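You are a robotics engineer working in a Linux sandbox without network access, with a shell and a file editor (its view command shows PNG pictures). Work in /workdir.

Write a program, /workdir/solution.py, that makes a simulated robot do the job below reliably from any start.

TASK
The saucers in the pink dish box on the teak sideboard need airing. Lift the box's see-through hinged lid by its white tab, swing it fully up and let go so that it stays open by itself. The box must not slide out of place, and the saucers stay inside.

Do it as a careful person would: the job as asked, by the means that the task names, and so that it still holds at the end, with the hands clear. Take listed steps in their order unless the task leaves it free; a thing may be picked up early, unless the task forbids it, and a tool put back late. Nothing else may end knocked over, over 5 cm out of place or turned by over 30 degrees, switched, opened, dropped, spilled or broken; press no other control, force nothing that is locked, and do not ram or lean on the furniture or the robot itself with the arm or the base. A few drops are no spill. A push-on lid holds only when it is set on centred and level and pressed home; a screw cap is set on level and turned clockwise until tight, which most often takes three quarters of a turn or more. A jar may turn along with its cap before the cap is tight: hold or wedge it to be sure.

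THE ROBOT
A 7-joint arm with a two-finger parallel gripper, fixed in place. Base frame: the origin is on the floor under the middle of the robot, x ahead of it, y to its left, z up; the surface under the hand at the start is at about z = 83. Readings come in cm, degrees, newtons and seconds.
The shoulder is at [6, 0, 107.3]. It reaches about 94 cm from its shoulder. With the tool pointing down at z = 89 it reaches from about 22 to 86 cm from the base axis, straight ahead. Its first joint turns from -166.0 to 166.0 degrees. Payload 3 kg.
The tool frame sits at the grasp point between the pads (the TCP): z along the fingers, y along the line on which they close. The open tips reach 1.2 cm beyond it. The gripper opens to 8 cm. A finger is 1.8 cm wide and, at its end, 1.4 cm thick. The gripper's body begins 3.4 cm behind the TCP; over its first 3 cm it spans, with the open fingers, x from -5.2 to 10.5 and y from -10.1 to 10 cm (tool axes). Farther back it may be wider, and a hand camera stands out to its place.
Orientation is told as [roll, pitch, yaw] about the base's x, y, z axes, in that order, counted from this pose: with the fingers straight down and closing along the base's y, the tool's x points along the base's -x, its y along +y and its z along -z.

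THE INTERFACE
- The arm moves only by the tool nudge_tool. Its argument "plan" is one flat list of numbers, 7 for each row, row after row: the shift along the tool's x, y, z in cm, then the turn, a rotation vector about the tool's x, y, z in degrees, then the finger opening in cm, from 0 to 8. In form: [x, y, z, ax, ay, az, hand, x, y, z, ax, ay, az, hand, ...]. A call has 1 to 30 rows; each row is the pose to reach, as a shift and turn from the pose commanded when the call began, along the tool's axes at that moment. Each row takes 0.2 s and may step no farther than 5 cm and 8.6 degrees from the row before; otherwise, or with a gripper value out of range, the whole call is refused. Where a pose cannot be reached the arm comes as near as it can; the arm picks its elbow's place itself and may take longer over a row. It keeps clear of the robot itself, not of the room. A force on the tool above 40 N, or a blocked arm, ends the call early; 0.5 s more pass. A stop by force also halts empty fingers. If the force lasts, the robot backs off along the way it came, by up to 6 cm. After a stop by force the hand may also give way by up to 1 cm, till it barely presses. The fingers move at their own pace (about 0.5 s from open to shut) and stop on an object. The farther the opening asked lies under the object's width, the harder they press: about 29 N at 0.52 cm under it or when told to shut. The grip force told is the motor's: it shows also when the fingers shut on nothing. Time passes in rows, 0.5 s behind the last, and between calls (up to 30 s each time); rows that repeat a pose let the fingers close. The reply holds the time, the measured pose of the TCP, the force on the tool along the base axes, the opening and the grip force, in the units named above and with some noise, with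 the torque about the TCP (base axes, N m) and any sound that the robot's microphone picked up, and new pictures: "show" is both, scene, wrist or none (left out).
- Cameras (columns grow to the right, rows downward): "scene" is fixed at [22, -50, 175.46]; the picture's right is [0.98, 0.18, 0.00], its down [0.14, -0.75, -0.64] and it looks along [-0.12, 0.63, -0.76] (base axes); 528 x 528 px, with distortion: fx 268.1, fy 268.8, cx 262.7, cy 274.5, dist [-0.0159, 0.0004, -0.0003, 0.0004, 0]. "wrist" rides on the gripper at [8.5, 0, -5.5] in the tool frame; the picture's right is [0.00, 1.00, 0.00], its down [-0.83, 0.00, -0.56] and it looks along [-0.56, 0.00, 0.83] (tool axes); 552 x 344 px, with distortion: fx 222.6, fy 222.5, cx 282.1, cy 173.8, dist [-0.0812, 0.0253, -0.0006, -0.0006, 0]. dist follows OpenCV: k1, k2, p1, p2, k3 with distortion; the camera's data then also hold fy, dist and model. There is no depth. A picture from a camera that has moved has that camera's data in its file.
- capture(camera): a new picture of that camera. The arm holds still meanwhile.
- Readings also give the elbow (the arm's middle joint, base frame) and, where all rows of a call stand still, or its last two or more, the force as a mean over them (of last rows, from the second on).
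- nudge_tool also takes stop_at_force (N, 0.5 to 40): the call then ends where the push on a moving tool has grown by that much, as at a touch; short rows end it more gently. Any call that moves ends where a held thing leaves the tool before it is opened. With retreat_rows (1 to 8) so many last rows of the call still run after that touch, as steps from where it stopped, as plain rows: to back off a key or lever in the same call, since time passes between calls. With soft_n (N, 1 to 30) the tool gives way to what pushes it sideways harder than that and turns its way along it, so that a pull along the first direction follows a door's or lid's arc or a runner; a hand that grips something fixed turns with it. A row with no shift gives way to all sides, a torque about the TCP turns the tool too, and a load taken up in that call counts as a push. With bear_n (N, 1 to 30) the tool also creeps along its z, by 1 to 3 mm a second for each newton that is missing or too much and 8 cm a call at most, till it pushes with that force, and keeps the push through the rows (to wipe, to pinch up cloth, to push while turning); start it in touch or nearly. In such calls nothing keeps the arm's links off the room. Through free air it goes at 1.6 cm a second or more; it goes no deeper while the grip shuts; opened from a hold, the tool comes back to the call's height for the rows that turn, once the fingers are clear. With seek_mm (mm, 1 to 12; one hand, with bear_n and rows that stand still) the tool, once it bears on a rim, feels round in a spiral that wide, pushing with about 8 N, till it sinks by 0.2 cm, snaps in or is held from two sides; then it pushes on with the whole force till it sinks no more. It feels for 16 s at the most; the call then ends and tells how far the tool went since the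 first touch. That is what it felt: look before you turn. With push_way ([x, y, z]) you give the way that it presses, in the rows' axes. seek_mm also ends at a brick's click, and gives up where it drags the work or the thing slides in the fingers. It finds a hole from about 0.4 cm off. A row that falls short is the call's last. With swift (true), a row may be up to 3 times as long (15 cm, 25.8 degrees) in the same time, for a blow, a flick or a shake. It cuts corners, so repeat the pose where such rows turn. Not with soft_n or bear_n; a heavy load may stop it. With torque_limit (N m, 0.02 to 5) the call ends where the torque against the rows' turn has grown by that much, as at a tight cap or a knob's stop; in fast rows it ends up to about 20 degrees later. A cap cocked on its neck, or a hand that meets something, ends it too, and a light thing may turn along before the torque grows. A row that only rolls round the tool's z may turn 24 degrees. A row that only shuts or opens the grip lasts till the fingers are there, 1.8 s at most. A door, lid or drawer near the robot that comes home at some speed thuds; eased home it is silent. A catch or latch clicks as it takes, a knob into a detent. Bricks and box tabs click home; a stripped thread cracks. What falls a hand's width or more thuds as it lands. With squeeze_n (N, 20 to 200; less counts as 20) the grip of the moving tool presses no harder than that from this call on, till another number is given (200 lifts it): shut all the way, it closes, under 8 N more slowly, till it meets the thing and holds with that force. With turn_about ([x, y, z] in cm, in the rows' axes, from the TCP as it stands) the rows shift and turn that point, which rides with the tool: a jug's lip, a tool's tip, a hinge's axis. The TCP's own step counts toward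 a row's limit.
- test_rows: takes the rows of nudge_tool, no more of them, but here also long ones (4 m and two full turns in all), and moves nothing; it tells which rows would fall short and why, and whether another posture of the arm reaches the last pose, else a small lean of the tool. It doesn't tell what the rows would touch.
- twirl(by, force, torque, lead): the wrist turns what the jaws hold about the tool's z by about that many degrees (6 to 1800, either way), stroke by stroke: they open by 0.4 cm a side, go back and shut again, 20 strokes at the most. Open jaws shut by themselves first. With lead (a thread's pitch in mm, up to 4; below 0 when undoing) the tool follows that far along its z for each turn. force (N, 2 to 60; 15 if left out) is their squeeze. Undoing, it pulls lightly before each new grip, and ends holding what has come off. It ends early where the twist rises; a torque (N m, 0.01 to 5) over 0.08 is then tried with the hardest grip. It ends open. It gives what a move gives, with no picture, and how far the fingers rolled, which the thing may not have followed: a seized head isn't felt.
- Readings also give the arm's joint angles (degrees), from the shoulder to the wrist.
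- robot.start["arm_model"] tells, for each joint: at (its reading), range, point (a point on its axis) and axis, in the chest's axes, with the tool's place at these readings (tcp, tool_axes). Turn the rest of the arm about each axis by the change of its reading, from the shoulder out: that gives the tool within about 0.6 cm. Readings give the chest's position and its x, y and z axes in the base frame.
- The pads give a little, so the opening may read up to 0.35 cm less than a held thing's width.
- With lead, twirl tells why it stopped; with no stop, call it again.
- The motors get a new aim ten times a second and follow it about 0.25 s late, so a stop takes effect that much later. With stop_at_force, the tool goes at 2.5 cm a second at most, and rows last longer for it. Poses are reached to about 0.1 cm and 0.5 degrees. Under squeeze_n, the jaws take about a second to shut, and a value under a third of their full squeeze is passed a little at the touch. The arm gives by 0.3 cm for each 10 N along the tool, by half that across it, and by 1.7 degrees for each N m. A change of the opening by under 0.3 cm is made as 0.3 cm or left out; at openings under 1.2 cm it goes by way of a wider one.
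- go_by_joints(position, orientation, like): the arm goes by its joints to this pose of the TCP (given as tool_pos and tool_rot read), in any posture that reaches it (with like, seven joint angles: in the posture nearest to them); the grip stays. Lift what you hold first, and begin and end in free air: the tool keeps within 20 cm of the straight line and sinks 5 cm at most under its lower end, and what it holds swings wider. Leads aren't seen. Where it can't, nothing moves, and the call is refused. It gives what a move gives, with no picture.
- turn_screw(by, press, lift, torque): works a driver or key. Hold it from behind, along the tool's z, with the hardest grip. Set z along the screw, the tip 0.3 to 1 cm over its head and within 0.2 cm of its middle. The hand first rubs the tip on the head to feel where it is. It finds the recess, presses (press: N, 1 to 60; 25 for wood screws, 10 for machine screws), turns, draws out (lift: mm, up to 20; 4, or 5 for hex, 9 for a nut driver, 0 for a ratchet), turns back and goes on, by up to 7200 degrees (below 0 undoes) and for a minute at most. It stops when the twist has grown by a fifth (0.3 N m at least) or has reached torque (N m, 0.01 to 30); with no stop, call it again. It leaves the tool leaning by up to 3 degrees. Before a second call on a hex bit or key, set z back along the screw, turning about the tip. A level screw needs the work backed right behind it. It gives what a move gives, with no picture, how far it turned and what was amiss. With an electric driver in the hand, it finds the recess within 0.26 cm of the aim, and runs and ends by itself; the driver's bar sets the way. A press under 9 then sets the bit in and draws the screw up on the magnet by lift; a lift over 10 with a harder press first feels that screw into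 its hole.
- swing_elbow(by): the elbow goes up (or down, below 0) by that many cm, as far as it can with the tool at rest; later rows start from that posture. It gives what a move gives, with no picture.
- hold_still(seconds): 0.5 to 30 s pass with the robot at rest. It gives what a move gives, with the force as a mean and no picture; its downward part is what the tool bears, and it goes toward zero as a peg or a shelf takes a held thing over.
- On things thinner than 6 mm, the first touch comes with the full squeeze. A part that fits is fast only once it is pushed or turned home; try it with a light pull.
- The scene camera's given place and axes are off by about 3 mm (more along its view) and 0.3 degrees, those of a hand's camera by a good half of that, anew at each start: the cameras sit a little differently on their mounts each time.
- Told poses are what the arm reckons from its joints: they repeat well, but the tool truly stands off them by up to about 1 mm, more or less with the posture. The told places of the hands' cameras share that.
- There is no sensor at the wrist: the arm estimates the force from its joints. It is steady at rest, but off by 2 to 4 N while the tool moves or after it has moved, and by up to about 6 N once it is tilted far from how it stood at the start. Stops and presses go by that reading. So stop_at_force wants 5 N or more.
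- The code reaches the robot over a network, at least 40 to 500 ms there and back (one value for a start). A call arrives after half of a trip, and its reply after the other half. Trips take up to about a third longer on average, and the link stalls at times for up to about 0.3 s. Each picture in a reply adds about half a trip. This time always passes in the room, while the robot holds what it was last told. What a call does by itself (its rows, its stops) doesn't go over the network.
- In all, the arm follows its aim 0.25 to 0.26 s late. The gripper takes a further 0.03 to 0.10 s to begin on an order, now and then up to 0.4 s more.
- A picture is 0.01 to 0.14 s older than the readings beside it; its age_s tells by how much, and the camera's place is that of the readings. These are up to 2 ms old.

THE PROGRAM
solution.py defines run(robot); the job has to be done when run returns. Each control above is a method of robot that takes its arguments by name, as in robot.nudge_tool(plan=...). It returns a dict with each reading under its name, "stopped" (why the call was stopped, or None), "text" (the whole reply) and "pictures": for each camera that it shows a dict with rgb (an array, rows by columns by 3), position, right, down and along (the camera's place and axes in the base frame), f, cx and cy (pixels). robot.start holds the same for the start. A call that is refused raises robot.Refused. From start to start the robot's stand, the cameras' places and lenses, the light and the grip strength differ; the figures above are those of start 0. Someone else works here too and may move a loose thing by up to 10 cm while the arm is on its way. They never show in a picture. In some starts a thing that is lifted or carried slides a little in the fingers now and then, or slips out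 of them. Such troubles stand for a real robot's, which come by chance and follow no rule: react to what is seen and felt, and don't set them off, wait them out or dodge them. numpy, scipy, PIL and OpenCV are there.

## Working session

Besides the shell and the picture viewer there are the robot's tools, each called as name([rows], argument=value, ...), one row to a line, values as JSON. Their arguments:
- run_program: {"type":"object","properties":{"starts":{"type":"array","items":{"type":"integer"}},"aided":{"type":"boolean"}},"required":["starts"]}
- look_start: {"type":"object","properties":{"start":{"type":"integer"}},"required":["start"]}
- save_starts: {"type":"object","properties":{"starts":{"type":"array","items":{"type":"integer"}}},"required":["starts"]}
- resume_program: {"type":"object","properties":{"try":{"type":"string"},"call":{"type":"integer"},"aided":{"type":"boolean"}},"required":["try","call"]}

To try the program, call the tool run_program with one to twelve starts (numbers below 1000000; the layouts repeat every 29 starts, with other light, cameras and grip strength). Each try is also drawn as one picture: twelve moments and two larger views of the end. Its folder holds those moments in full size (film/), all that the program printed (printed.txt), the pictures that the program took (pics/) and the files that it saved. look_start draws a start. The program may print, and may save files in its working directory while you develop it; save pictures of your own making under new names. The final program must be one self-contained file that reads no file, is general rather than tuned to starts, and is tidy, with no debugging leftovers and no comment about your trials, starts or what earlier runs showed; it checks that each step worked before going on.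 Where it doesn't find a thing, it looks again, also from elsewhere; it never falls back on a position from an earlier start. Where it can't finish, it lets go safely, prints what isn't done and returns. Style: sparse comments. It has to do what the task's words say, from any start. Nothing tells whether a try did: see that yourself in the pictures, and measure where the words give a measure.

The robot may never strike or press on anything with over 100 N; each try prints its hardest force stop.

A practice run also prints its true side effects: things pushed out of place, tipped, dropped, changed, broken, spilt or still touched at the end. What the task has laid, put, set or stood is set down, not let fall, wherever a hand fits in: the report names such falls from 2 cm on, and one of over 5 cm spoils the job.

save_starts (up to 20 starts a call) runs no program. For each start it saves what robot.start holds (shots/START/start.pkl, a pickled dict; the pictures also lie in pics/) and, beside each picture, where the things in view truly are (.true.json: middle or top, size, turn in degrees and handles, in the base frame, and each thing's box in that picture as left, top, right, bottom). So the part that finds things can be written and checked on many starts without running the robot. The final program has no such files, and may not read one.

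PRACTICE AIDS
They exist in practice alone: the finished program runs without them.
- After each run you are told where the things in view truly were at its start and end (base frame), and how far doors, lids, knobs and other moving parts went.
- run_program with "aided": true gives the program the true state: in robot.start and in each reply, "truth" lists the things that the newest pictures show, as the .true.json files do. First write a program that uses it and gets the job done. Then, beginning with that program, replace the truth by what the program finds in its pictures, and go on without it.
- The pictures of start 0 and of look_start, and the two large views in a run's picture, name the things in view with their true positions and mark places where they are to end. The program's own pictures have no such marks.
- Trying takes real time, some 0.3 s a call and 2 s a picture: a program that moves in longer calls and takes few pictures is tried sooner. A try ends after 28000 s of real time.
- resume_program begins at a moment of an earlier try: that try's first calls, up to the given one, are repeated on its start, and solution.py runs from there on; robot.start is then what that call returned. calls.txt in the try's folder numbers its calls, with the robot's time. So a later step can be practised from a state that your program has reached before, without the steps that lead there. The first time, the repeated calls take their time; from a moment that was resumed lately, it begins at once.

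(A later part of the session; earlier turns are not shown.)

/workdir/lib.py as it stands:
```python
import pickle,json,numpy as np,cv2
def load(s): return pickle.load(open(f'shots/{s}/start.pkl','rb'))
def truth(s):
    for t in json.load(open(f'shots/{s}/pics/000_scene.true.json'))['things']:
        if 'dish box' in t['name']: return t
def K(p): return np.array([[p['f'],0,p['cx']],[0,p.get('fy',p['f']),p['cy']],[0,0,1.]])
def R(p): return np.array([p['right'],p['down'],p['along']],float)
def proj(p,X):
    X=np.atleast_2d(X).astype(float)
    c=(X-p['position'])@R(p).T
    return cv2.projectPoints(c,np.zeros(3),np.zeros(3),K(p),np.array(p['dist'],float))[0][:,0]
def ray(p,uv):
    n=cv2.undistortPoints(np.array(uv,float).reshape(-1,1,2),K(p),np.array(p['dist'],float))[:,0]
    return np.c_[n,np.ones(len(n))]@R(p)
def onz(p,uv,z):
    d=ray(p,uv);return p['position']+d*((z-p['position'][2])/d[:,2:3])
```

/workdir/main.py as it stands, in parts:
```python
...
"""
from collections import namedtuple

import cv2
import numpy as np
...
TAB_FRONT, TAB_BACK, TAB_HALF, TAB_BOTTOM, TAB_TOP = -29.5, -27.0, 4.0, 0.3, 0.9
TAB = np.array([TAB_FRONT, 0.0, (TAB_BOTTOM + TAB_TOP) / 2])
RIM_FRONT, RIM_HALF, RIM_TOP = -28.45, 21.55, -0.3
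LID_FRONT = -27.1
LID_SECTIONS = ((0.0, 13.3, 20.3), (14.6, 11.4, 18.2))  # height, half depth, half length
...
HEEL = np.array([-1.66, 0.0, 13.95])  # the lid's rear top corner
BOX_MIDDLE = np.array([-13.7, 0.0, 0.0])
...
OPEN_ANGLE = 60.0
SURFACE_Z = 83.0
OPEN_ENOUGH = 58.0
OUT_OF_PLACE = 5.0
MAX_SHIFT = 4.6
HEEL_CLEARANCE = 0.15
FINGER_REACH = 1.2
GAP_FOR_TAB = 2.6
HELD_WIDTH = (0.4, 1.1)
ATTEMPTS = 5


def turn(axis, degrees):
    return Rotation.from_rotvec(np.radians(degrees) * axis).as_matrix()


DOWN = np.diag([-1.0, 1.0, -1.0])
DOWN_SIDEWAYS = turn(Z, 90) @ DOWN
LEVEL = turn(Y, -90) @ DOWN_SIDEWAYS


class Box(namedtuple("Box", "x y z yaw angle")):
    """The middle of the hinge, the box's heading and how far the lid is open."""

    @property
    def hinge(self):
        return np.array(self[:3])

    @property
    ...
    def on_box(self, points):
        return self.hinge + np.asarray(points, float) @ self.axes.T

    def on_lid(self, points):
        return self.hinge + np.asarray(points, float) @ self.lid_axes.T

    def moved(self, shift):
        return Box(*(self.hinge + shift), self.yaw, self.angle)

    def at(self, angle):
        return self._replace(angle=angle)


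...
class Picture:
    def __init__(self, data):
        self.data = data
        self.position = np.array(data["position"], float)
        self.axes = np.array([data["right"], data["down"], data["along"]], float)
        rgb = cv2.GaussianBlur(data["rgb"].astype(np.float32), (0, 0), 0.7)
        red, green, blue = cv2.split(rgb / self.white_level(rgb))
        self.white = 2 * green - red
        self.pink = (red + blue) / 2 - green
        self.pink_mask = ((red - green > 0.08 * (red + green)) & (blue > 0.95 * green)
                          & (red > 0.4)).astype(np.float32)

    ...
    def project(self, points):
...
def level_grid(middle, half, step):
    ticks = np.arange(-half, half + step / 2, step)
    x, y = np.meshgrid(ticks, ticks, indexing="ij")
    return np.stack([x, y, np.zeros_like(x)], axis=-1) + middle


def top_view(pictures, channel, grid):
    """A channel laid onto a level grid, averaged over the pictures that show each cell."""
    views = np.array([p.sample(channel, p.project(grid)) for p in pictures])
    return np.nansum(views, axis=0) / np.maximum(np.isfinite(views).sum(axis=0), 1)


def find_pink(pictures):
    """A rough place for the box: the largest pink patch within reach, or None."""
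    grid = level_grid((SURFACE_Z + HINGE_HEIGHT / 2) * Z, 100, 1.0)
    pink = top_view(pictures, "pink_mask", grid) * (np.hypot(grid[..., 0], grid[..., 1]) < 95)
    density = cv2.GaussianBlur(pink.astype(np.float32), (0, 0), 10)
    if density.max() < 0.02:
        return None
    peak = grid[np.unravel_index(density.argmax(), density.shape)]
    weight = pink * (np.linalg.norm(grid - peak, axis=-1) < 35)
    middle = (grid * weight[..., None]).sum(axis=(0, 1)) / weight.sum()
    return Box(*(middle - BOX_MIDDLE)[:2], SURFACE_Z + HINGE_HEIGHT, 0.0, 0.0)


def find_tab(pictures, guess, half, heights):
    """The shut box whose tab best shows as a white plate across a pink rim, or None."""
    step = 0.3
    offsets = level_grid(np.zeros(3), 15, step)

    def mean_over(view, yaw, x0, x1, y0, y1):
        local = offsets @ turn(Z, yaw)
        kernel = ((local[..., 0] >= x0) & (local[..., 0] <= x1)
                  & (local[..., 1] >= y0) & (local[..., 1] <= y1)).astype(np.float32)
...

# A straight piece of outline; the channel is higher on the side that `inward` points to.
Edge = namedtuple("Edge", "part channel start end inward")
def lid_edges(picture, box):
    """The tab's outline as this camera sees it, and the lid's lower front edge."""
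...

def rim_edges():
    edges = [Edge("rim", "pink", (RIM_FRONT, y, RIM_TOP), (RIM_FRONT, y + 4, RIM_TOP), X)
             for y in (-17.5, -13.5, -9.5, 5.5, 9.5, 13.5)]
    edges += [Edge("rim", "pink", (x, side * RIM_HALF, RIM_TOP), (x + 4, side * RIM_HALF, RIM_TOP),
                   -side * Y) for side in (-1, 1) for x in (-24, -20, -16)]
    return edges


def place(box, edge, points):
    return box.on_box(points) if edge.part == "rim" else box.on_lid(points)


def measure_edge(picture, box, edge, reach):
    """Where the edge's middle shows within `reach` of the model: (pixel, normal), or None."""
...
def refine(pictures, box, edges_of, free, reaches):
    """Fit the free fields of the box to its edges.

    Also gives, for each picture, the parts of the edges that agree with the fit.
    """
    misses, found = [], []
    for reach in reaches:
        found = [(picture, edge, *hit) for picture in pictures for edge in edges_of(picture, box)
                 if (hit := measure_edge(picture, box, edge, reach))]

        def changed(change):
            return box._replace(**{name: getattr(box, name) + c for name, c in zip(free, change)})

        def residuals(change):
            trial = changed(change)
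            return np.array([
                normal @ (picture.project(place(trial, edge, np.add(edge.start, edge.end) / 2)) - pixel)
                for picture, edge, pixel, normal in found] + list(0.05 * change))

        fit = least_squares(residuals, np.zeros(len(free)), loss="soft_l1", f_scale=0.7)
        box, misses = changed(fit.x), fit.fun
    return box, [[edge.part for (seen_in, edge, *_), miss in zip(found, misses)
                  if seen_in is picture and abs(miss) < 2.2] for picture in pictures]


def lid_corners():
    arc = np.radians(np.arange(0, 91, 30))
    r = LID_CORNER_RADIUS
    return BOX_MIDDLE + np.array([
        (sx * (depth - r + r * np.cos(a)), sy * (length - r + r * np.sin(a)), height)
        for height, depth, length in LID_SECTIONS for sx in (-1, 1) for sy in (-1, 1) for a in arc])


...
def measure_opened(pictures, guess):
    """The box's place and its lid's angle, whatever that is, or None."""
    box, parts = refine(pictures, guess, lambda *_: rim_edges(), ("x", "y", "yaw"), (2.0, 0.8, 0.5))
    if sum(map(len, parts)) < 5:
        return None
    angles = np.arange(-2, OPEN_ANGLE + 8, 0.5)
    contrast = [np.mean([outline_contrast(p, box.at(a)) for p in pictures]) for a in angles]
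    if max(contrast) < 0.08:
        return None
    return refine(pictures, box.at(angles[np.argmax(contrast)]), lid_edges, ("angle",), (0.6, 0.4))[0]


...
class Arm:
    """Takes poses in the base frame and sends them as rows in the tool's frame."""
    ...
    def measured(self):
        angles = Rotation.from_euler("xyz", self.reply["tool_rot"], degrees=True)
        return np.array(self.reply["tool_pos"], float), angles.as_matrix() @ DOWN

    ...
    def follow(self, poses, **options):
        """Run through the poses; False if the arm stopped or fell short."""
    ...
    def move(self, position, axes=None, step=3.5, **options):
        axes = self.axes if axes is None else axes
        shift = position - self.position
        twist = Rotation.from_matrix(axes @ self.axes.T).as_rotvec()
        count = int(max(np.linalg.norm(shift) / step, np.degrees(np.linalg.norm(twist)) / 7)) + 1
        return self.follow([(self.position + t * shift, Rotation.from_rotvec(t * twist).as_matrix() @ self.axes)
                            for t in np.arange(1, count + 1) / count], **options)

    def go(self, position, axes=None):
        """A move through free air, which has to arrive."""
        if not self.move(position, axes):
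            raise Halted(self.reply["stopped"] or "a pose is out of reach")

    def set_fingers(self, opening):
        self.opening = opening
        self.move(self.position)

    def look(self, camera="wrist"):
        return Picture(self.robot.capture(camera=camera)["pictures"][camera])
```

```bash
cd /workdir
cat > ev.py <<'E'
import pickle,glob,time,sys,numpy as np
from main import *
from lib import load,truth
np.set_printoptions(precision=2,suppress=True,linewidth=200)
mode=sys.argv[1]
rng=np.random.default_rng(0)
if 'p' in mode:
  for s in range(40):
    d=load(s);t=np.array(truth(s)['pivot']);P=[Picture(d['pictures'][c]) for c in('scene','wrist')]
    e=lambda b:None if b is None else (b.hinge-t)[:2]
    b=find_pink(P)
    tb=find_tab(P[1:],b,20,[0])
    print(s,e(b),e(find_pink(P[:1])),e(find_pink(P[1:])),'tab',e(tb),tb and tb.yaw)
for f in sorted(glob.glob('runs/010_*/shots.pkl')):
    S=pickle.load(open(f,'rb'));P=[Picture(s[1]) for s in S];T=[Box(*s[2]) for s in S]
    err=lambda b,t:None if b is None else np.array(b)-np.array(t)
    if 't' in mode:
        t0=time.time()
        b=find_tab(P[:1],T[0].moved([5,-8,0]),20,[0]);print(f,err(b,T[0]))
        b=find_tab(P[:2],b,12,np.arange(-6,6.1,1.5));print('   ',err(b,T[0]))
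        b,n=refine(P[:2],b,lid_edges,('x','y','z','yaw'),(1.2,.6));print('   ',err(b,T[0]),[(x.count('tab'),x.count('lid')) for x in n])
        b,n=refine(P[1:3],b,lid_edges,('x','y','z','yaw'),(.8,.4,.3));print('   ',err(b,T[0]),[(x.count('tab'),x.count('lid')) for x in n],round(time.time()-t0,1))
    if 'o' in mode:
        for i in (3,6,9):
            t0=time.time()
            b=measure_opened(P[i:i+2],T[i].moved(np.r_[rng.uniform(-1,1,2),0]));print(f,T[i].angle,err(b,T[i]),round(time.time()-t0,1))
E
python3 ev.py pto
```

```text
0 [ -0.79 -15.73] [  0.25 -15.99] [  6.69 -20.81] tab None None
1 [ 2.2  15.01] [ 3.33 12.12] [13.27 -4.99] tab None None
2 [-1.08 12.33] [ 6.29 11.93] [-11.55   6.85] tab [0.22 0.13] 0.0
3 [ 3.26 15.81] [ 3.6  16.51] [ 2.76 16.18] tab [ 0.36 -0.29] 0.0
4 [ 4.08 11.61] [ 3.73 14.02] [ 6.02 13.36] tab [-0.02 -0.59] 0.0
5 [ 2.47 10.18] [ 4.98 13.31] [ 0.65 10.37] tab [-1.03  0.08] 0.0
6 [ -2.43 -14.15] [ -2.12 -14.71] [ -3.85 -11.16] tab [ 0.37 -0.25] 0.0
7 [ -0.45 -12.58] [  1.67 -11.33] [  6.46 -20.98] tab [ 24.3 -36.3] -18.0
8 [ 2.05 11.69] [ 7.53 12.32] [-7.71 -7.46] tab [ 0.35 -0.21] 0.0
9 [ -2.14 -13.94] [ -0.19 -15.35] [-11.62  -5.1 ] tab [ 0.06 -0.34] 0.0
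10 [-6.17 -7.15] [ -0.19 -13.52] [-10.15   1.68] tab [-0.37 -0.15] 0.0
11 [ 4.93 14.58] [ 5.04 14.71] [ 4.66 15.7 ] tab [-0.37 -0.02] 0.0
12 [ -2.73 -10.39] [  0.8  -12.11] [-0.65 14.26] tab [-0.23 -0.39] 0.0
13 [-4.52 -9.72] [  0.45 -13.93] [-10.92   2.24] tab [-0.82 -0.02] 0.0
14 [ 6.3 10.9] [12.98  5.17] [ -6.72 -12.14] tab [ 0.1 -0.4] 0.0
15 [4.5  8.92] [3.96 9.88] [ 5.22 13.47] tab [ 0.4  -0.28] 0.0
16 [ 1.29 11.93] [ 5.79 11.33] [-5.1   7.26] tab [-0.11  0.03] 0.0
17 [ -0.6  -12.58] [  0.64 -12.25] [ -4.54 -13.64] tab [0.1  0.12] 0.0
18 [ 5.14 11.13] [5.63 9.87] [ 3.27 17.7 ] tab [-0.16 -0.17] 0.0
19 [2.68 9.67] [ 4.77 12.02] [  7.18 -13.61] tab None None
20 [2.26 2.05] [10.61  6.18] [-0.31  0.8 ] tab [-1.54 -0.25] 0.0
21 [3.32 3.32] [8.28 8.07] [ -4.68 -12.76] tab [ 0.42 -0.18] 0.0
22 [ -6.39 -10.06] [ 0.87 14.2 ] [ -3.3  -14.92] tab [0.31 0.54] 0.0
23 [ -1.35 -10.94] [  1.14 -11.61] [-8.43  8.73] tab [-0.35 -0.34] 0.0
24 [-6.87  9.64] [-3.95 12.47] [ -5.63 -12.39] tab [-0.17 -0.16] 0.0
25 [-5.8  -7.02] [  0.23 -12.98] [-9.8   1.86] tab [-0.6  -0.32] 0.0
26 [ 1.72 12.32] [ 4.61 13.52] [-9.82  2.85] tab [-0.58  0.12] 0.0
27 [-1.59 -9.3 ] [ 5.58 15.76] [-9.41 -6.03] tab [-0.29 -0.2 ] 0.0
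28 [ -0.45 -11.61] [  0.56 -12.91] [ 4.79 16.42] tab [-0.95 -0.41] 0.0
29 [ -0.29 -14.82] [ -0.42 -13.81] [  0.68 -18.09] tab [ 0.11 -0.32] 0.0
30 [  0.62 -11.27] [12.33 -1.94] [ -4.94 -11.28] tab [-0.18 -0.07] 0.0
31 [-1.11 13.28] [ 2.15 13.69] [ -4.77 -13.03] tab [-0.41 -0.12] 0.0
32 [ -3.97 -11.18] [ -0.8  -13.38] [-8.71 -6.25] tab [-0.27 -0.28] 0.0
33 [ 4.61 10.35] [8.46 8.27] [ 1.16 14.52] tab [-0.09 -0.05] 0.0
34 [ 2.54 10.82] [ 4.54 14.1 ] [ 0.68 10.03] tab [-0.96 -0.48] 0.0
35 [ -2.13 -12.9 ] [ -0.04 -13.54] [-8.82 -9.97] tab [-0.23 -0.2 ] 0.0
36 [  0.11 -12.4 ] [  2.62 -10.34] [  6.09 -19.48] tab None None
37 [-0.11  5.25] [8.3  8.72] [-4.44  2.75] tab [-0.91 -0.35] 0.0
38 [-4.23 -6.79] [  2.45 -11.67] [-10.46   1.91] tab [-0.53 -0.09] 0.0
39 [ -2.18 -14.21] [ -0.86 -13.49] [  5.   -19.11] tab [ 6.32 -1.21] 0.0
runs/010_start10/shots.pkl [ 0.  -0.1  0.   0.   0. ]
    [-0.3 -0.7  1.5  0.   0. ]
    [ 0.18  0.22 -0.28  0.08  0.  ] [(4, 6), (4, 4)]
    [ 0.05  0.06 -0.07 -0.17  0.  ] [(4, 4), (4, 3)] 1.8
runs/010_start10/shots.pkl 2.0 [ 0.05 -0.25  0.   -0.34  0.44] 0.2
runs/010_start10/shots.pkl 37.7 [ 0.03 -0.27  0.   -0.51  0.38] 0.2
runs/010_start10/shots.pkl 60.0 [ 0.02 -0.16  0.   -0.33  0.28] 0.2
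runs/010_start11/shots.pkl [ 0.  -0.1  0.   0.   0. ]
    [ 0.   0.5 -1.5  0.   0. ]
    [ 0.13  0.11 -0.35 -0.24  0.  ] [(4, 6), (4, 4)]
    [-0.02 -0.15 -0.05 -0.55  0.  ] [(4, 4), (4, 3)] 1.8
runs/010_start11/shots.pkl 4.3 [ 0.02 -0.3   0.   -0.6   0.28] 0.2
runs/010_start11/shots.pkl 42.0 [ 0.1  -0.28  0.   -0.74  0.17] 0.2
runs/010_start11/shots.pkl 60.0 [ 0.18 -0.1   0.   -0.06  0.01] 0.2
runs/010_start19/shots.pkl [ 0.  -0.1  0.   0.   0. ]
    [ 0.3  0.8 -1.5  0.   0. ]
    [ 0.33  0.25 -0.73 -0.48  0.  ] [(4, 6), (4, 4)]
    [ 0.04 -0.07  0.2  -0.53  0.  ] [(4, 4), (4, 3)] 1.7
runs/010_start19/shots.pkl 2.5 [ 0.49  0.1   0.   -0.17 -1.55] 0.2
runs/010_start19/shots.pkl 37.3 [ 0.25  0.1   0.   -0.09 -0.48] 0.2
runs/010_start19/shots.pkl 60.0 [ 0.22  0.1   0.   -0.24 -0.33] 0.2
runs/010_start27/shots.pkl [-0.3 -0.4  0.   0.   0. ]
    [-0.3 -0.4  0.   0.   0. ]
    [ 0.14 -0.13 -0.36 -0.3   0.  ] [(4, 6), (4, 4)]
    [-0.04 -0.37  0.1  -0.61  0.  ] [(4, 4), (4, 3)] 1.7
runs/010_start27/shots.pkl 21.5 [-0.43 -0.7   0.   -1.11  0.98] 0.2
runs/010_start27/shots.pkl 50.7 [-0.05 -0.46  0.   -0.69  0.32] 0.2
runs/010_start27/shots.pkl 60.0 [ 0.11 -0.27  0.    0.08 -0.09] 0.2
runs/010_start29/shots.pkl [ 0.  -0.1  0.   0.   0. ]
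    [ 0.  -0.1  0.   0.   0. ]
    [ 0.41  0.27 -0.33 -0.01  0.  ] [(4, 6), (4, 4)]
    [ 0.23  0.08  0.14 -0.08  0.  ] [(4, 4), (4, 4)] 1.7
runs/010_start29/shots.pkl 2.9 [ 0.28 -0.14  0.   -0.39  0.01] 0.2
runs/010_start29/shots.pkl 27.1 [ 0.1  -0.1   0.   -0.43  0.78] 0.2
runs/010_start29/shots.pkl 60.0 [ 0.29 -0.06  0.   -0.36  0.21] 0.2
runs/010_start9/shots.pkl [ 0.  -0.1  0.   0.   0. ]
    [ 0.  -0.1  0.   0.   0. ]
    [ 0.34  0.3  -0.76 -0.08  0.  ] [(4, 6), (4, 4)]
    [ 0.07  0.08  0.12 -0.05  0.  ] [(4, 4), (4, 4)] 1.8
runs/010_start9/shots.pkl 23.2 [-0.29 -0.35  0.   -1.02  0.46] 0.2
runs/010_start9/shots.pkl 30.1 [ 0.36  0.    0.    0.11 -0.61] 0.2
runs/010_start9/shots.pkl 60.0 [ 0.31  0.    0.    0.17 -0.52] 0.2
```

```bash
cd /workdir; cat > m.py <<'E'
import pickle,glob,numpy as np
from main import *
np.set_printoptions(precision=2,suppress=True,linewidth=220)
R={};tiles=[]
for f in sorted(glob.glob('runs/010_*/shots.pkl')):
    S=pickle.load(open(f,'rb'));row=[]
    for i,(tag,d,t) in enumerate(S):
        p=Picture(d);b=Box(*t);im=cv2.resize(d['rgb'],None,fx=2,fy=2,interpolation=cv2.INTER_CUBIC)
        E=lid_edges(p,b)+(rim_edges() if tag!='v3' and i>2 else [])
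        r=[]
        for e in E:
            h=measure_edge(p,b,e,.6);m=place(b,e,np.add(e.start,e.end)/2)
            r.append(np.nan if h is None else h[1]@(h[0]-p.project(m))*np.linalg.norm(m-p.position)/d['f'])
            a,c=(p.project(place(b,e,[e.start,e.end]))*2+.5).round().astype(int);cv2.line(im,tuple(a),tuple(c),(0,0,255),1)
        c=b.on_lid(lid_corners());px=p.project(c)
        for q in px: cv2.circle(im,tuple((q*2+.5).round().astype(int)),2,(0,255,0),-1)
        R.setdefault((i,tag),[]).append(r);row.append(im)
    tiles.append(row)
for k in R:
    if k[0] in(0,1,2,9,10):print(k,'\n',np.nanmean(R[k],0),'\n',np.nanstd(R[k],0))
T=tiles[3]
im=np.vstack([np.hstack([T[a][:, 100:1050],T[b][:,100:1050]]) for a,b in((1,2),(3,7),(9,10))])
cv2.imwrite('pics/a.png',im[...,::-1])
E
python3 m.py 2>/dev/null
```

```text
(0, 'front') 
 [0.   0.02 0.13 0.11 0.2  0.22 0.24 0.3  0.31 0.33] 
 [0.12 0.11 0.14 0.11 0.14 0.12 0.11 0.08 0.09 0.09]
(1, 'v2') 
 [-0.01 -0.01  0.2   0.05   nan   nan  0.1   0.13  0.14  0.17] 
 [0.1  0.1  0.13 0.07  nan  nan 0.12 0.09 0.08 0.08]
(2, 'v3') 
 [ 0.08  0.08  0.15 -0.01   nan   nan -0.36  0.14  0.15  0.16] 
 [0.11 0.11 0.1  0.07  nan  nan 0.12 0.1  0.11 0.11]
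(9, 'front') 
 [ 0.11  0.11 -0.25 -0.12   nan  0.18  0.19  0.19  0.28   nan -0.49 -0.5  -0.49 -0.46 -0.17  0.18 -0.08 -0.07 -0.07 -0.08 -0.08 -0.08] 
 [0.23 0.23 0.11 0.17  nan 0.26 0.24 0.2  0.19  nan 0.05 0.05 0.05 0.04 0.1  0.1  0.2  0.2  0.19 0.14 0.15 0.15]
(10, 'top') 
 [ 0.06  0.05  0.13 -0.02  0.18  0.18  0.18  0.11  0.17  0.2   0.36  0.37  0.37  0.36  0.37  0.36 -0.06 -0.08 -0.08 -0.08 -0.12 -0.13] 
 [0.08 0.08 0.09 0.09 0.1  0.09 0.09 0.08 0.08 0.09 0.08 0.08 0.08 0.06 0.07 0.08 0.22 0.21 0.2  0.1  0.11 0.12]
```

View /workdir/pics/a.png

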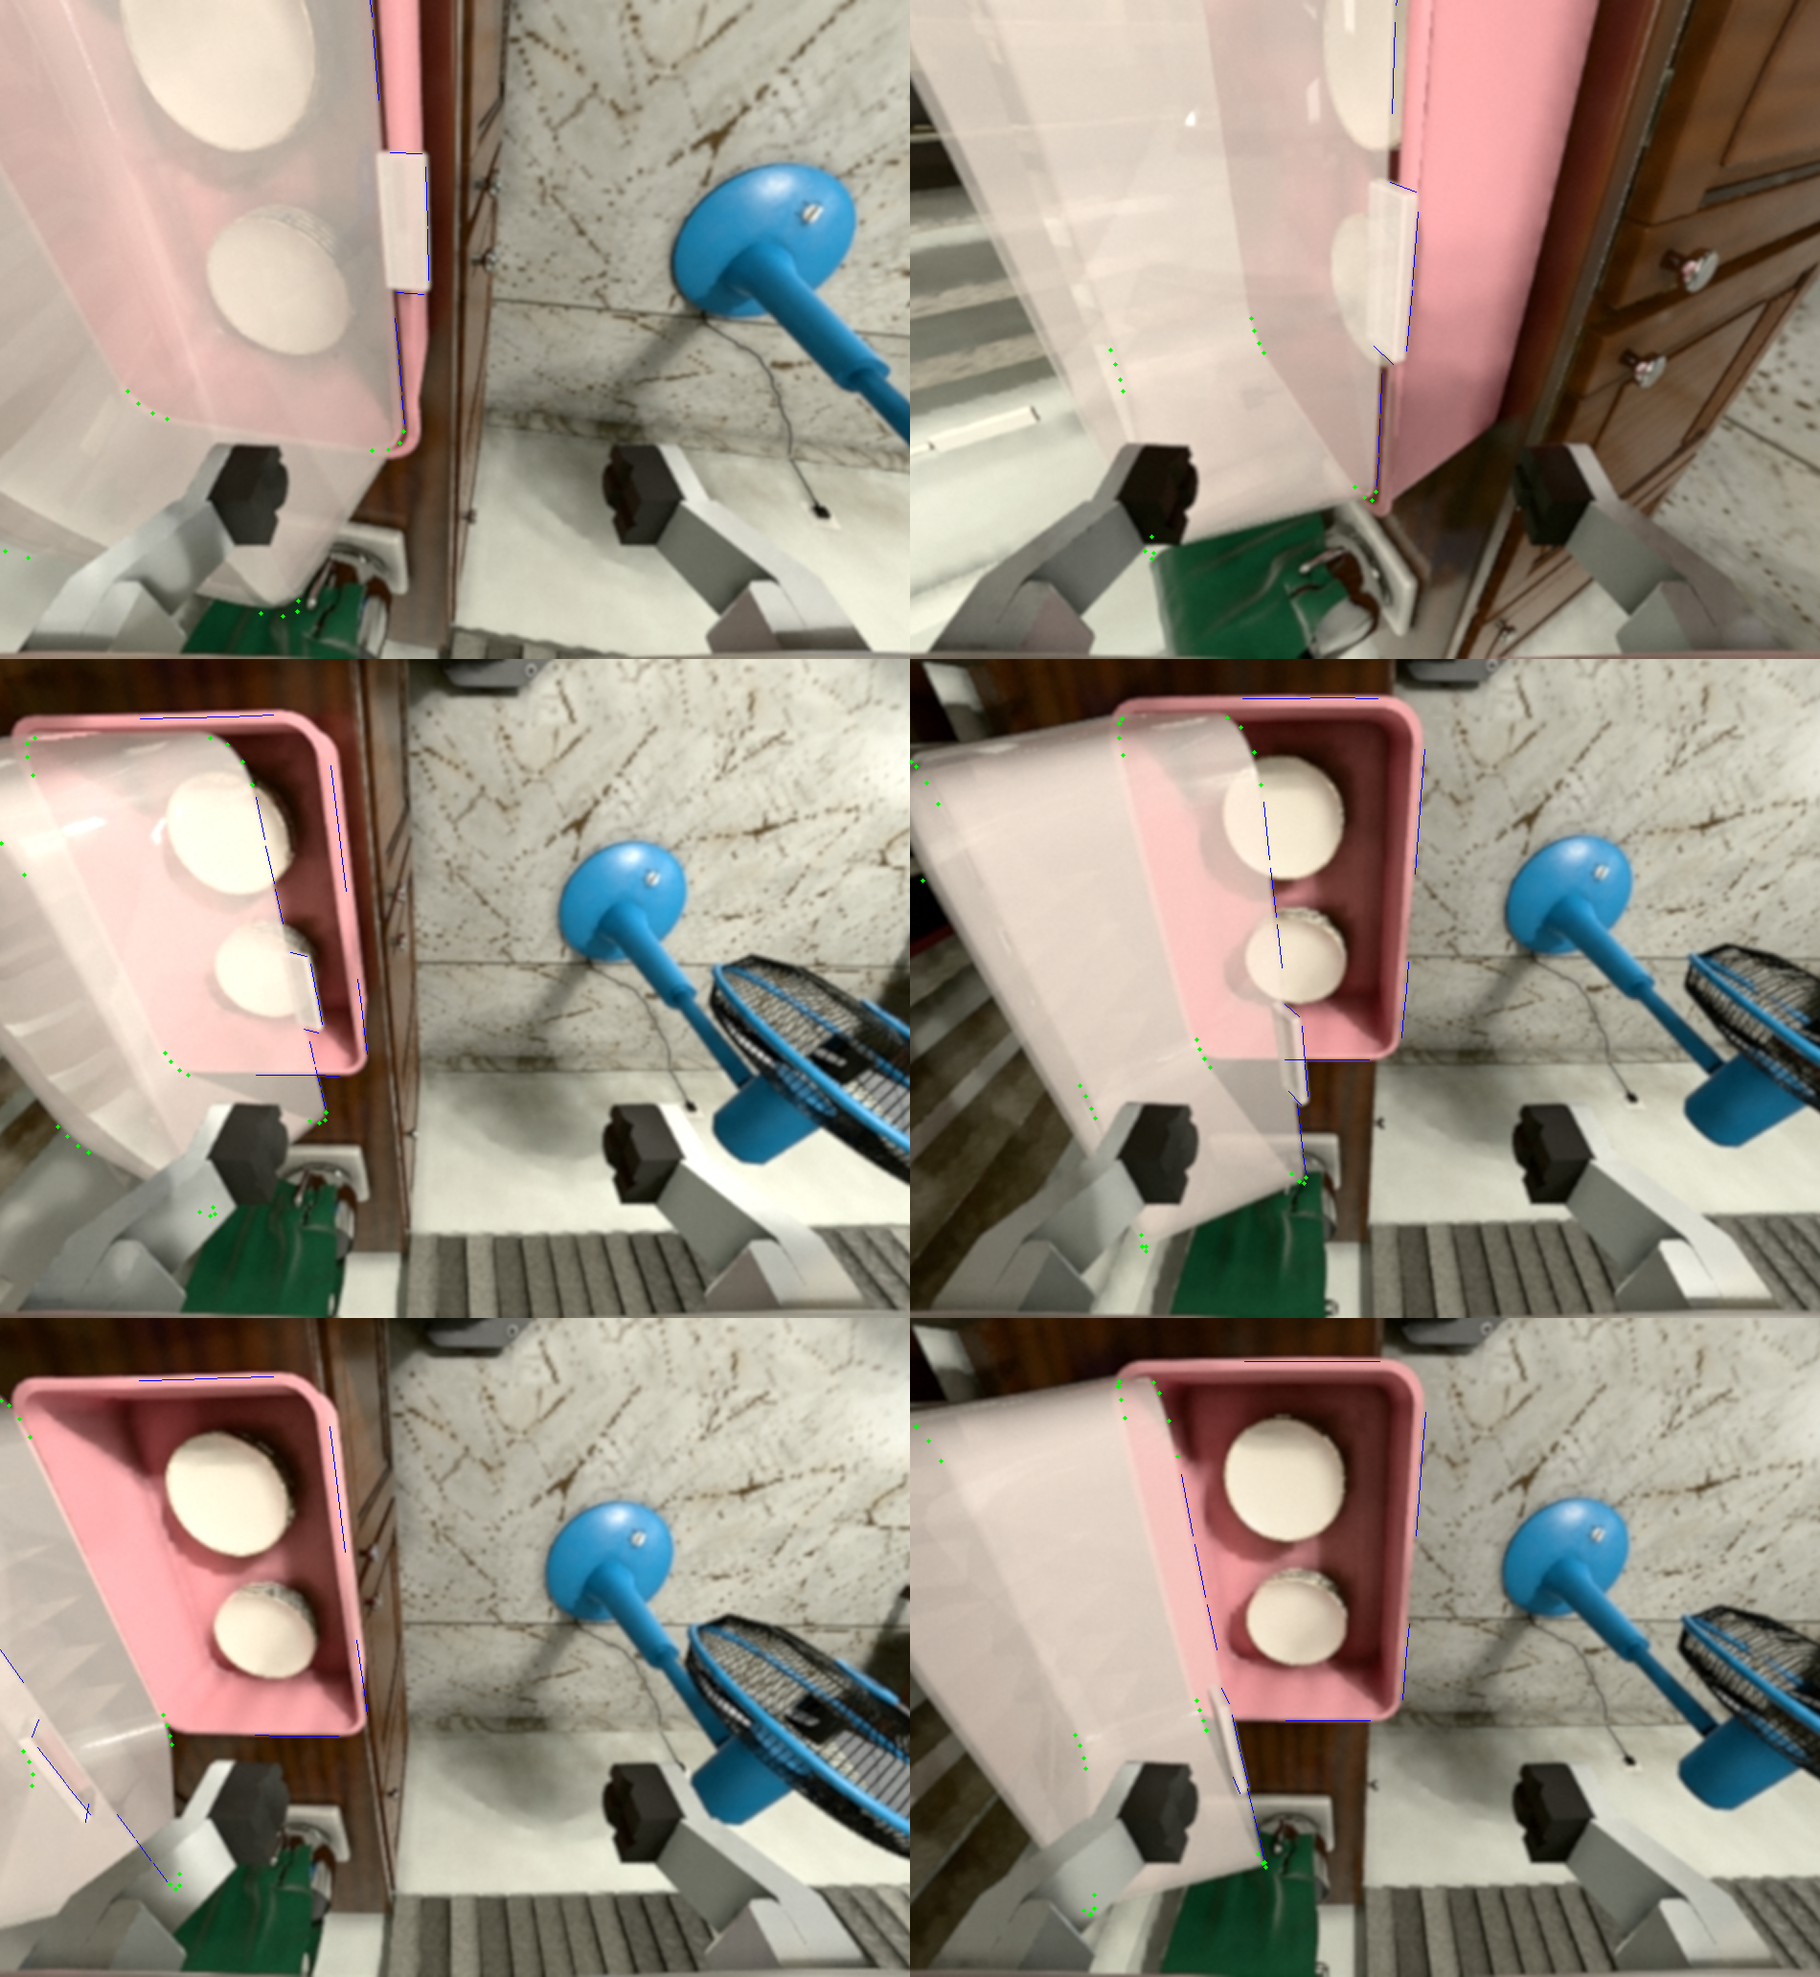

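```bash
cd /workdir; python3 - <<'E'
s=open('main.py').read()
def rep(a,b):
    global s
    assert s.count(a)==1,a
    s=s.replace(a,b)
rep("RIM_FRONT, RIM_HALF, RIM_TOP = -28.45, 21.55, -0.3\nLID_FRONT = -27.1","RIM_FRONT, RIM_HALF, RIM_TOP = -28.1, 21.6, -0.3\nLID_FRONT = -26.95")
rep("""    weight = pink * (np.linalg.norm(grid - peak, axis=-1) < 35)
    middle = (grid * weight[..., None]).sum(axis=(0, 1)) / weight.sum()
""","""    patch = grid[(pink > 0.2) & (np.linalg.norm(grid - peak, axis=-1) < 55)]
    middle = np.percentile(patch, [8, 92], axis=0).mean(axis=0)
""")
a=s.index("def find_tab");b=s.index("# A straight piece")
s=s[:a]+'''def band_mean(view, yaw, x_range, y_range):
    """For each cell of a top view, the mean over a rectangle set off from it."""
    half = CELL * np.ceil(np.hypot(np.abs(x_range).max(), np.abs(y_range).max()) / CELL)
    x, y, _ = np.moveaxis(level_grid(np.zeros(3), half, CELL) @ turn(Z, yaw), -1, 0)
    kernel = (x >= min(x_range)) & (x <= max(x_range)) & (y >= min(y_range)) & (y <= max(y_range))
    return cv2.filter2D(view, -1, (kernel / kernel.sum()).astype(np.float32))


def find_tab(pictures, guess, half, heights=(0,)):
    """The shut box whose tab best shows as a white plate across a pink rim, or None."""
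    front = [TAB_FRONT, 0, TAB_TOP]
    best, best_score = None, 0.1
    for height in heights:
        grid = level_grid(guess.on_box(front) + height * Z, half + 12, CELL)
        white = top_view(pictures, "white", grid)
        pink = top_view(pictures, "pink", grid + (RIM_TOP - TAB_TOP) * Z)
        for yaw in guess.yaw + np.arange(-36, 37, 6):
            plate = np.minimum(*(band_mean(white, yaw, (0.1, 2.2), (s, 3.8 * s)) for s in (-1, 1)))
            beside = np.maximum(*(band_mean(white, yaw, (0, 2), (4.2 * s, 6 * s)) for s in (-1, 1)))
            before = band_mean(white, yaw, (-1.2, -0.2), (-4, 4))
            rim = np.minimum(*(band_mean(pink, yaw, (1.2, 2.0), (5 * s, 11 * s)) for s in (-1, 1)))
            score = np.maximum(plate - np.maximum(beside, before), 0) * np.clip(rim / 0.15, 0, 1.5)
            if score.max() > best_score:
                best_score = score.max()
                best = Box(*(peak_of(score, grid) - turn(Z, yaw) @ front), yaw, 0.0)
    return best


def find_rim(pictures, guess):
    """The box near the guess whose rim best parts pink from not pink."""
    front = [RIM_FRONT, 0, RIM_TOP]
    grid = level_grid(guess.on_box(front), 38, CELL)
    pink = top_view(pictures, "pink", grid)

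    def rise(inside, outside):
        return band_mean(pink, guess.yaw, *inside) - band_mean(pink, guess.yaw, *outside)

    score = rise(((0, 1.2), (-18, 18)), ((-1.8, -0.4), (-18, 18)))
    for s in (-1, 1):
        score += rise(((3, 12), (s * (RIM_HALF - 1.2), s * RIM_HALF)),
                      ((3, 12), (s * (RIM_HALF + 0.2), s * (RIM_HALF + 1.4)))) / 2
    return guess.moved(peak_of(score, grid) - guess.on_box(front))


'''+s[b:]
rep("""    return np.nansum(views, axis=0) / np.maximum(np.isfinite(views).sum(axis=0), 1)
""","""    count = np.maximum(np.isfinite(views).sum(axis=0), 1)
    return (np.nansum(views, axis=0) / count).astype(np.float32)


def peak_of(score, grid):
    return grid[np.unravel_index(score.argmax(), score.shape)]
""")
rep("pink.astype(np.float32), (0, 0), 10","pink, (0, 0), 10")
rep("peak = grid[np.unravel_index(density.argmax(), density.shape)]","peak = peak_of(density, grid)")
a=s.index("def rim_edges");b=s.index("def place")
s=s[:a]+'''def rim_edges(picture, box):
    """The rim's ends, and its front if the camera is not looking at the wall below it."""
    edges = [Edge("rim", "pink", (x, side * RIM_HALF, RIM_TOP), (x + 4, side * RIM_HALF, RIM_TOP),
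                  -side * Y) for side in (-1, 1) for x in (-24, -20, -16)]
    if ((picture.position - box.hinge) @ box.axes)[0] > RIM_FRONT:
        edges += [Edge("rim", "pink", (RIM_FRONT, y, RIM_TOP), (RIM_FRONT, y + 4, RIM_TOP), X)
                  for y in (-17, -13, -9, 5, 9, 13)]
    return edges


'''+s[b:]
rep('''    box, parts = refine(pictures, guess, lambda *_: rim_edges(), ("x", "y", "yaw"), (2.0, 0.8, 0.5))
    if sum(map(len, parts)) < 5:''','''    box, parts = refine(pictures, find_rim(pictures, guess), rim_edges, ("x", "y", "yaw"), (1.5, 0.8, 0.5))
    if sum(map(len, parts)) < 8:''')
rep('loss="soft_l1", f_scale=0.7','loss="cauchy", f_scale=1.0')
rep("ATTEMPTS = 5\n","ATTEMPTS = 6\nCELL = 0.3\n")
rep("        self.data = data\n","        self.data = data\n")
s+='''

# ---------------------------------------------------------------- the job

class Job:
    def __init__(self, robot):
        self.robot = robot
        self.arm = Arm(robot)
        self.box = None
        self.home = None  # the box as it stood when its tab was first held
        self.backstop = None  # a point on what the lid's heel has met
        self.at_tab = False
        self.grip_point = None  # the TCP in the lid's axes

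    def look_from(self, position, axes=DOWN_SIDEWAYS, box=None):
        box = box or self.box
        self.arm.go(box.on_box(position), box.axes @ axes)
        return self.arm.look()

    def search(self, pictures):
        """Find the pink of the box, looking round if the pictures don't show it."""
        rough = find_pink(pictures)
        for heading in (0, 45, 90, -45, -90):
            if rough:
                break
            position = turn(Z, heading) @ [36, 0, SURFACE_Z + 52]
            self.arm.go(position)
            self.arm.go(position, turn(Z, heading) @ DOWN)
            rough = find_pink([self.arm.look(), self.arm.look("scene")])
        return rough

    def sight_tab(self, offset):
        """Measure the shut box from afar, then from close by; False if the views disagree."""
        self.arm.go(self.box.on_box(FRONT_VIEW + offset))
        front = self.look_from(FRONT_VIEW + offset)
        box = find_tab([front], self.box, 22)
        if not box:
            self.box = self.search([front, self.arm.look("scene")]) or self.box
            return False
        self.box = box
        far = [front, self.look_from(TOP_VIEW)]
        box = find_tab(far, box, 4, np.arange(-9, 9.1, 1.5))
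        if not box or not self.fit_tab(far, box, (1.0, 0.6)):
            return False
        self.arm.go(self.box.on_box(FRONT_VIEW))
        above = self.look_from(*ABOVE_TAB)
        box = find_tab([above], self.box, 10)
        if not box or np.linalg.norm(box.on_box(TAB) - self.box.on_box(TAB)) > 2.5:
            return False
        self.box = refine([front, above], self.box, lid_edges, POSE, (1.0, 0.6))[0]
        return self.fit_tab([above, self.look_from(*BEFORE_TAB)], self.box, (0.9, 0.4, 0.3))

    def fit_tab(self, pictures, guess, reaches):
        box, parts = refine(pictures, guess, lid_edges, POSE, reaches)
        agreed = all(seen.count("tab") >= 3 for seen in parts)
        if agreed:
            self.box = box
        return agreed

    def inspect(self):
        """Measure the box and its lid with the hand clear of them; False if they aren't seen."""
        for offset in VIEW_OFFSETS:
            pictures = [self.look_from(FRONT_VIEW + offset), self.look_from(TOP_VIEW + offset * Y)]
            self.arm.go(self.box.on_box(FRONT_VIEW))
            box = measure_opened(pictures, self.box)
            if box:
                self.box = box.at(float(np.clip(box.angle, 0, OPEN_ANGLE)))
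                return True
        return False

    def hand_pose(self, box, back=0.0):
        return box.on_lid(self.grip_point - back * X), box.lid_axes @ LEVEL

    def held_box(self):
        """The box as the pose of the hand on its tab tells it."""
        position, axes = self.arm.measured()
        lid = self.box.axes.T @ axes @ LEVEL.T
        box = self.box.at(np.degrees(np.arctan2(lid[0, 2], lid[0, 0])))
        return box.moved((position - box.on_lid(self.grip_point)) * (X + Y))

    def grip(self):
        """Pinch the tab from above and below. Near the rim only its overhang can be taken."""
        arm, box = self.arm, self.box
        overlap = 1.0 if box.angle < 7 else 1.5
        self.grip_point = TAB + (overlap - FINGER_REACH) * X
        if self.home:
            arm.go(box.on_lid(BEFORE_TAB[0]), box.lid_axes @ BEFORE_TAB[1])
        arm.opening = GAP_FOR_TAB
        arm.go(*self.hand_pose(box, back=3.5))
        self.at_tab = True
        if not arm.move(*self.hand_pose(box), step=0.4, stop_at_force=12):
            return False
        arm.set_fingers(0.0)
        return arm.holds_tab

    def shift(self, box):
        return np.linalg.norm(box.on_box(BOX_MIDDLE) - self.home.on_box(BOX_MIDDLE))

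    def room_lacking(self, box, backstop):
        return (box.on_lid(HEEL) - backstop) @ box.axes[:, 0]

    def eased(self, angle):
        """The box with its lid at this angle, drawn forward just clear of the backstop."""
        if self.backstop is None:
            return self.box.at(angle)
        lacking = self.room_lacking(self.box.at(min(angle, OPEN_ANGLE)), self.backstop)
        forward = max(min(lacking, MAX_SHIFT - self.shift(self.box)), 0)
        return self.box.at(angle).moved(-forward * self.box.axes[:, 0])

    def swing_to(self, goal, force):
        count = int(np.clip(abs(goal - self.box.angle) / 0.7, 2, 30))
        path = [self.eased(a) for a in np.linspace(self.box.angle, goal, count + 1)[1:]]
        arrived = self.arm.follow([self.hand_pose(box) for box in path], stop_at_force=force)
        self.box = path[-1] if arrived else self.held_box()
        return arrived

    def swing(self):
        """Swing the held lid up till its stop, a slip or a block; False if it is blocked."""
        last_stop = None
        for goal in (8.0, 28.0, 48.0, OPEN_ANGLE + 0.7):
            while self.box.angle < goal - 0.3:
                feeling = self.backstop is None and goal > 8
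                arrived = self.swing_to(goal, 8 if feeling else 16)
                if not self.arm.holds_tab:
                    return True
                if arrived or self.box.angle > OPEN_ANGLE - 1:
                    break
                repeated = last_stop is not None and self.box.angle - last_stop < 2.5
                last_stop = self.box.angle
                if self.backstop is not None:
                    if repeated:
                        return False
                    continue
                # The force estimate can jump; a stop that would cost too much room has to repeat.
                backstop = self.box.on_lid(HEEL) - HEEL_CLEARANCE * self.box.axes[:, 0]
                cost = self.shift(self.box) + self.room_lacking(self.box.at(OPEN_ANGLE), backstop)
                if repeated or cost < OUT_OF_PLACE:
                    self.backstop, last_stop = backstop, None
        if self.box.angle > OPEN_ANGLE:
            self.swing_to(OPEN_ANGLE, 16)
        return True

    def let_go(self):
        arm = self.arm
        if self.at_tab:
            arm.set_fingers(GAP_FOR_TAB)
            arm.move(arm.position - 7 * arm.axes[:, 2], step=1.5)
            self.at_tab = False
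        arm.opening = 8.0

    def attempt(self, number):
        """One go at the tab; False if another could not get any further."""
        if not self.home and not self.sight_tab(VIEW_OFFSETS[number % len(VIEW_OFFSETS)]):
            return True
        if not self.grip():
            return True
        self.home = self.home or self.box
        return self.swing()

    def do(self):
        """Open the lid; gives what isn't done, or None."""
        self.box = self.search([Picture(p) for p in self.robot.start["pictures"].values()])
        if not self.box:
            return "the pink box was not found, so its lid is still shut"
        for number in range(ATTEMPTS):
            try:
                hopeful = self.attempt(number)
            except Halted as halt:
                print(f"A move ended early: {halt}")
                hopeful = True
            self.let_go()
            if not self.home:
                continue
            if not self.inspect():
                return "the lid was lifted, but how it stands now could not be seen"
            if self.box.angle >= OPEN_ENOUGH or not hopeful:
                break
        if not self.home:
            self.arm.go(self.box.on_box(FRONT_VIEW))
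            return "the tab could not be taken, so the lid is still shut"
        shift = self.shift(self.box)
        print(f"The lid stands at {self.box.angle:.1f} degrees; the box has moved {shift:.1f} cm.")
        if self.box.angle < OPEN_ENOUGH:
            return "the lid is not fully up"
        return "the box is out of place" if shift > OUT_OF_PLACE else None


def run(robot):
    job = Job(robot)
    try:
        undone = job.do()
    except (Halted, robot.Refused) as error:
        undone = f"the arm could not go on ({error}), and the lid is not known to be open"
        with suppress(robot.Refused):
            job.let_go()
    print(f"Not done: {undone}." if undone else "Done: the lid stays fully up by itself.")
'''
rep("from collections import namedtuple\n","from collections import namedtuple\nfrom contextlib import suppress\n")
rep("LEVEL = turn(Y, -90) @ DOWN_SIDEWAYS\n","""LEVEL = turn(Y, -90) @ DOWN_SIDEWAYS

# Where the hand takes its pictures from, in the box's axes.
FRONT_VIEW = np.array([-39.0, -13.0, 37.0])
TOP_VIEW = np.array([-22.0, -12.0, 39.0])
ABOVE_TAB = (TAB + [-4.2, 0, 17], turn(Y, -10) @ DOWN_SIDEWAYS)
BEFORE_TAB = (TAB + [-8, 0, 7], turn(Y, -60) @ DOWN_SIDEWAYS)
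VIEW_OFFSETS = np.array([[0.0, 0, 0], [3, -6, 2], [-3, 5, 0]])
POSE = ("x", "y", "z", "yaw")
""")
open('main.py','w').write(s)
e=open('ev.py').read()
e=e.replace("rng.uniform(-1,1,2)","rng.uniform(-9,9,2)")
e=e.replace("""        b=find_tab(P[:2],b,12,np.arange(-6,6.1,1.5));print('   ',err(b,T[0]))\n""","")
e=e.replace("    print(s,e(b),","    print(s,e(b),end=' ');0 and print(")
open('ev.py','w').write(e)
E
python3 ev.py pto
```

```text
0 [ 1.  -2.3] 1 [0.24 3.26] 2 [0.5 1. ] 3 [0.5 3. ] 4 [0.5 3.5] 5 [0. 3.] 6 [-0.5 -1.5] 7 [0. 2.] 8 [1. 0.] 9 [0.06 0.  ] 10 [-1.  -0.5] 11 [1. 4.] 12 [0.  1.1] 13 [-0.5 -1.4] 14 [0.5 0. ] 15 [0.5 0.5] 16 [0. 2.] 17 [ 0.  -1.5] 18 [1.   3.12] 19 [1.5 1. ] 20 [1.5 1. ] 21 [1.  0.5] 22 [ 0.  -0.5] 23 [-0.5  2. ] 24 [0. 0.] 25 [-1.  0.] 26 [-0.5  3.5] 27 [0. 3.] 28 [0.5 0. ] 29 [1.5 2. ] 30 [ 0.88 -1.  ] 31 [0. 0.] 32 [-0.5 -0.4] 33 [1. 2.] 34 [0.5 3.5] 35 [-0.5 -2.5] 36 [0.5 1.5] 37 [0. 1.] 38 [-0.5  2. ] 39 [ 0.  -3.5] runs/010_start10/shots.pkl [-0.3 -0.1  0.   0.   0. ]
    [ 0.1   0.28 -0.43  0.1   0.  ] [(4, 6), (4, 4)]
    [-0.03  0.22 -0.03  0.21  0.  ] [(4, 4), (4, 4)] 0.4
runs/010_start10/shots.pkl 2.0 [-0.08 -0.04  0.    0.15  0.52] 0.2
runs/010_start10/shots.pkl 37.7 [-0.03 -0.06  0.    0.03  0.32] 0.2
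runs/010_start10/shots.pkl 60.0 [-0.05  0.02  0.    0.09  0.39] 0.2
runs/010_start11/shots.pkl [-0.3 -0.4  0.   0.   0. ]
    [ 0.05  0.17 -0.47 -0.2   0.  ] [(4, 6), (4, 4)]
    [-0.12 -0.02  0.   -0.23  0.  ] [(4, 4), (4, 4)] 0.4
runs/010_start11/shots.pkl 4.3 [-0.08 -0.09  0.   -0.11  0.23] 0.2
runs/010_start11/shots.pkl 42.0 [ 0.   -0.12  0.   -0.36  0.23] 0.2
runs/010_start11/shots.pkl 60.0 [-0.   -0.07  0.   -0.1   0.32] 0.2
runs/010_start19/shots.pkl [ 0.  -0.1  0.   0.   0. ]
    [ 0.27  0.31 -0.9  -0.47  0.  ] [(4, 6), (4, 4)]
    [-0.05  0.06  0.22 -0.27  0.  ] [(4, 4), (3, 4)] 0.3
runs/010_start19/shots.pkl 2.5 [ 0.23  0.11  0.   -0.32 -1.45] 0.2
runs/010_start19/shots.pkl 37.3 [ 0.02  0.08  0.   -0.28 -0.08] 0.2
runs/010_start19/shots.pkl 60.0 [ 0.07  0.11  0.   -0.31 -0.04] 0.2
runs/010_start27/shots.pkl [-0.3 -0.4  0.   0.   0. ]
    [ 0.05 -0.09 -0.47 -0.28  0.  ] [(4, 6), (4, 4)]
    [-0.14 -0.24  0.14 -0.32  0.  ] [(4, 4), (4, 4)] 0.4
runs/010_start27/shots.pkl 21.5 [-0.1  -0.36  0.   -0.14  0.12] 0.2
runs/010_start27/shots.pkl 50.7 [-0.08 -0.27  0.   -0.23  0.33] 0.2
runs/010_start27/shots.pkl 60.0 [-0.11 -0.29  0.   -0.13  0.33] 0.2
runs/010_start29/shots.pkl [ 0.3 -0.1  0.   0.   0. ]
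    [ 0.33  0.32 -0.47  0.02  0.  ] [(4, 6), (4, 4)]
    [0.13 0.16 0.16 0.07 0.  ] [(4, 4), (4, 4)] 0.3
runs/010_start29/shots.pkl 2.9 [ 0.2   0.07  0.    0.11 -0.09] 0.2
runs/010_start29/shots.pkl 27.1 [0.17 0.15 0.   0.26 0.36] 0.2
runs/010_start29/shots.pkl 60.0 [0.2  0.12 0.   0.08 0.27] 0.2
runs/010_start9/shots.pkl [ 0.3 -0.4  0.   0.   0. ]
    [ 0.26  0.35 -0.9  -0.07  0.  ] [(4, 6), (4, 4)]
    [-0.02  0.19  0.13  0.13  0.  ] [(4, 4), (3, 4)] 0.4
runs/010_start9/shots.pkl 23.2 [ 0.09  0.03  0.    0.01 -0.21] 0.2
runs/010_start9/shots.pkl 30.1 [ 0.09  0.03  0.    0.03 -0.11] 0.2
runs/010_start9/shots.pkl 60.0 [ 0.11 -0.02  0.   -0.06 -0.14] 0.2
```

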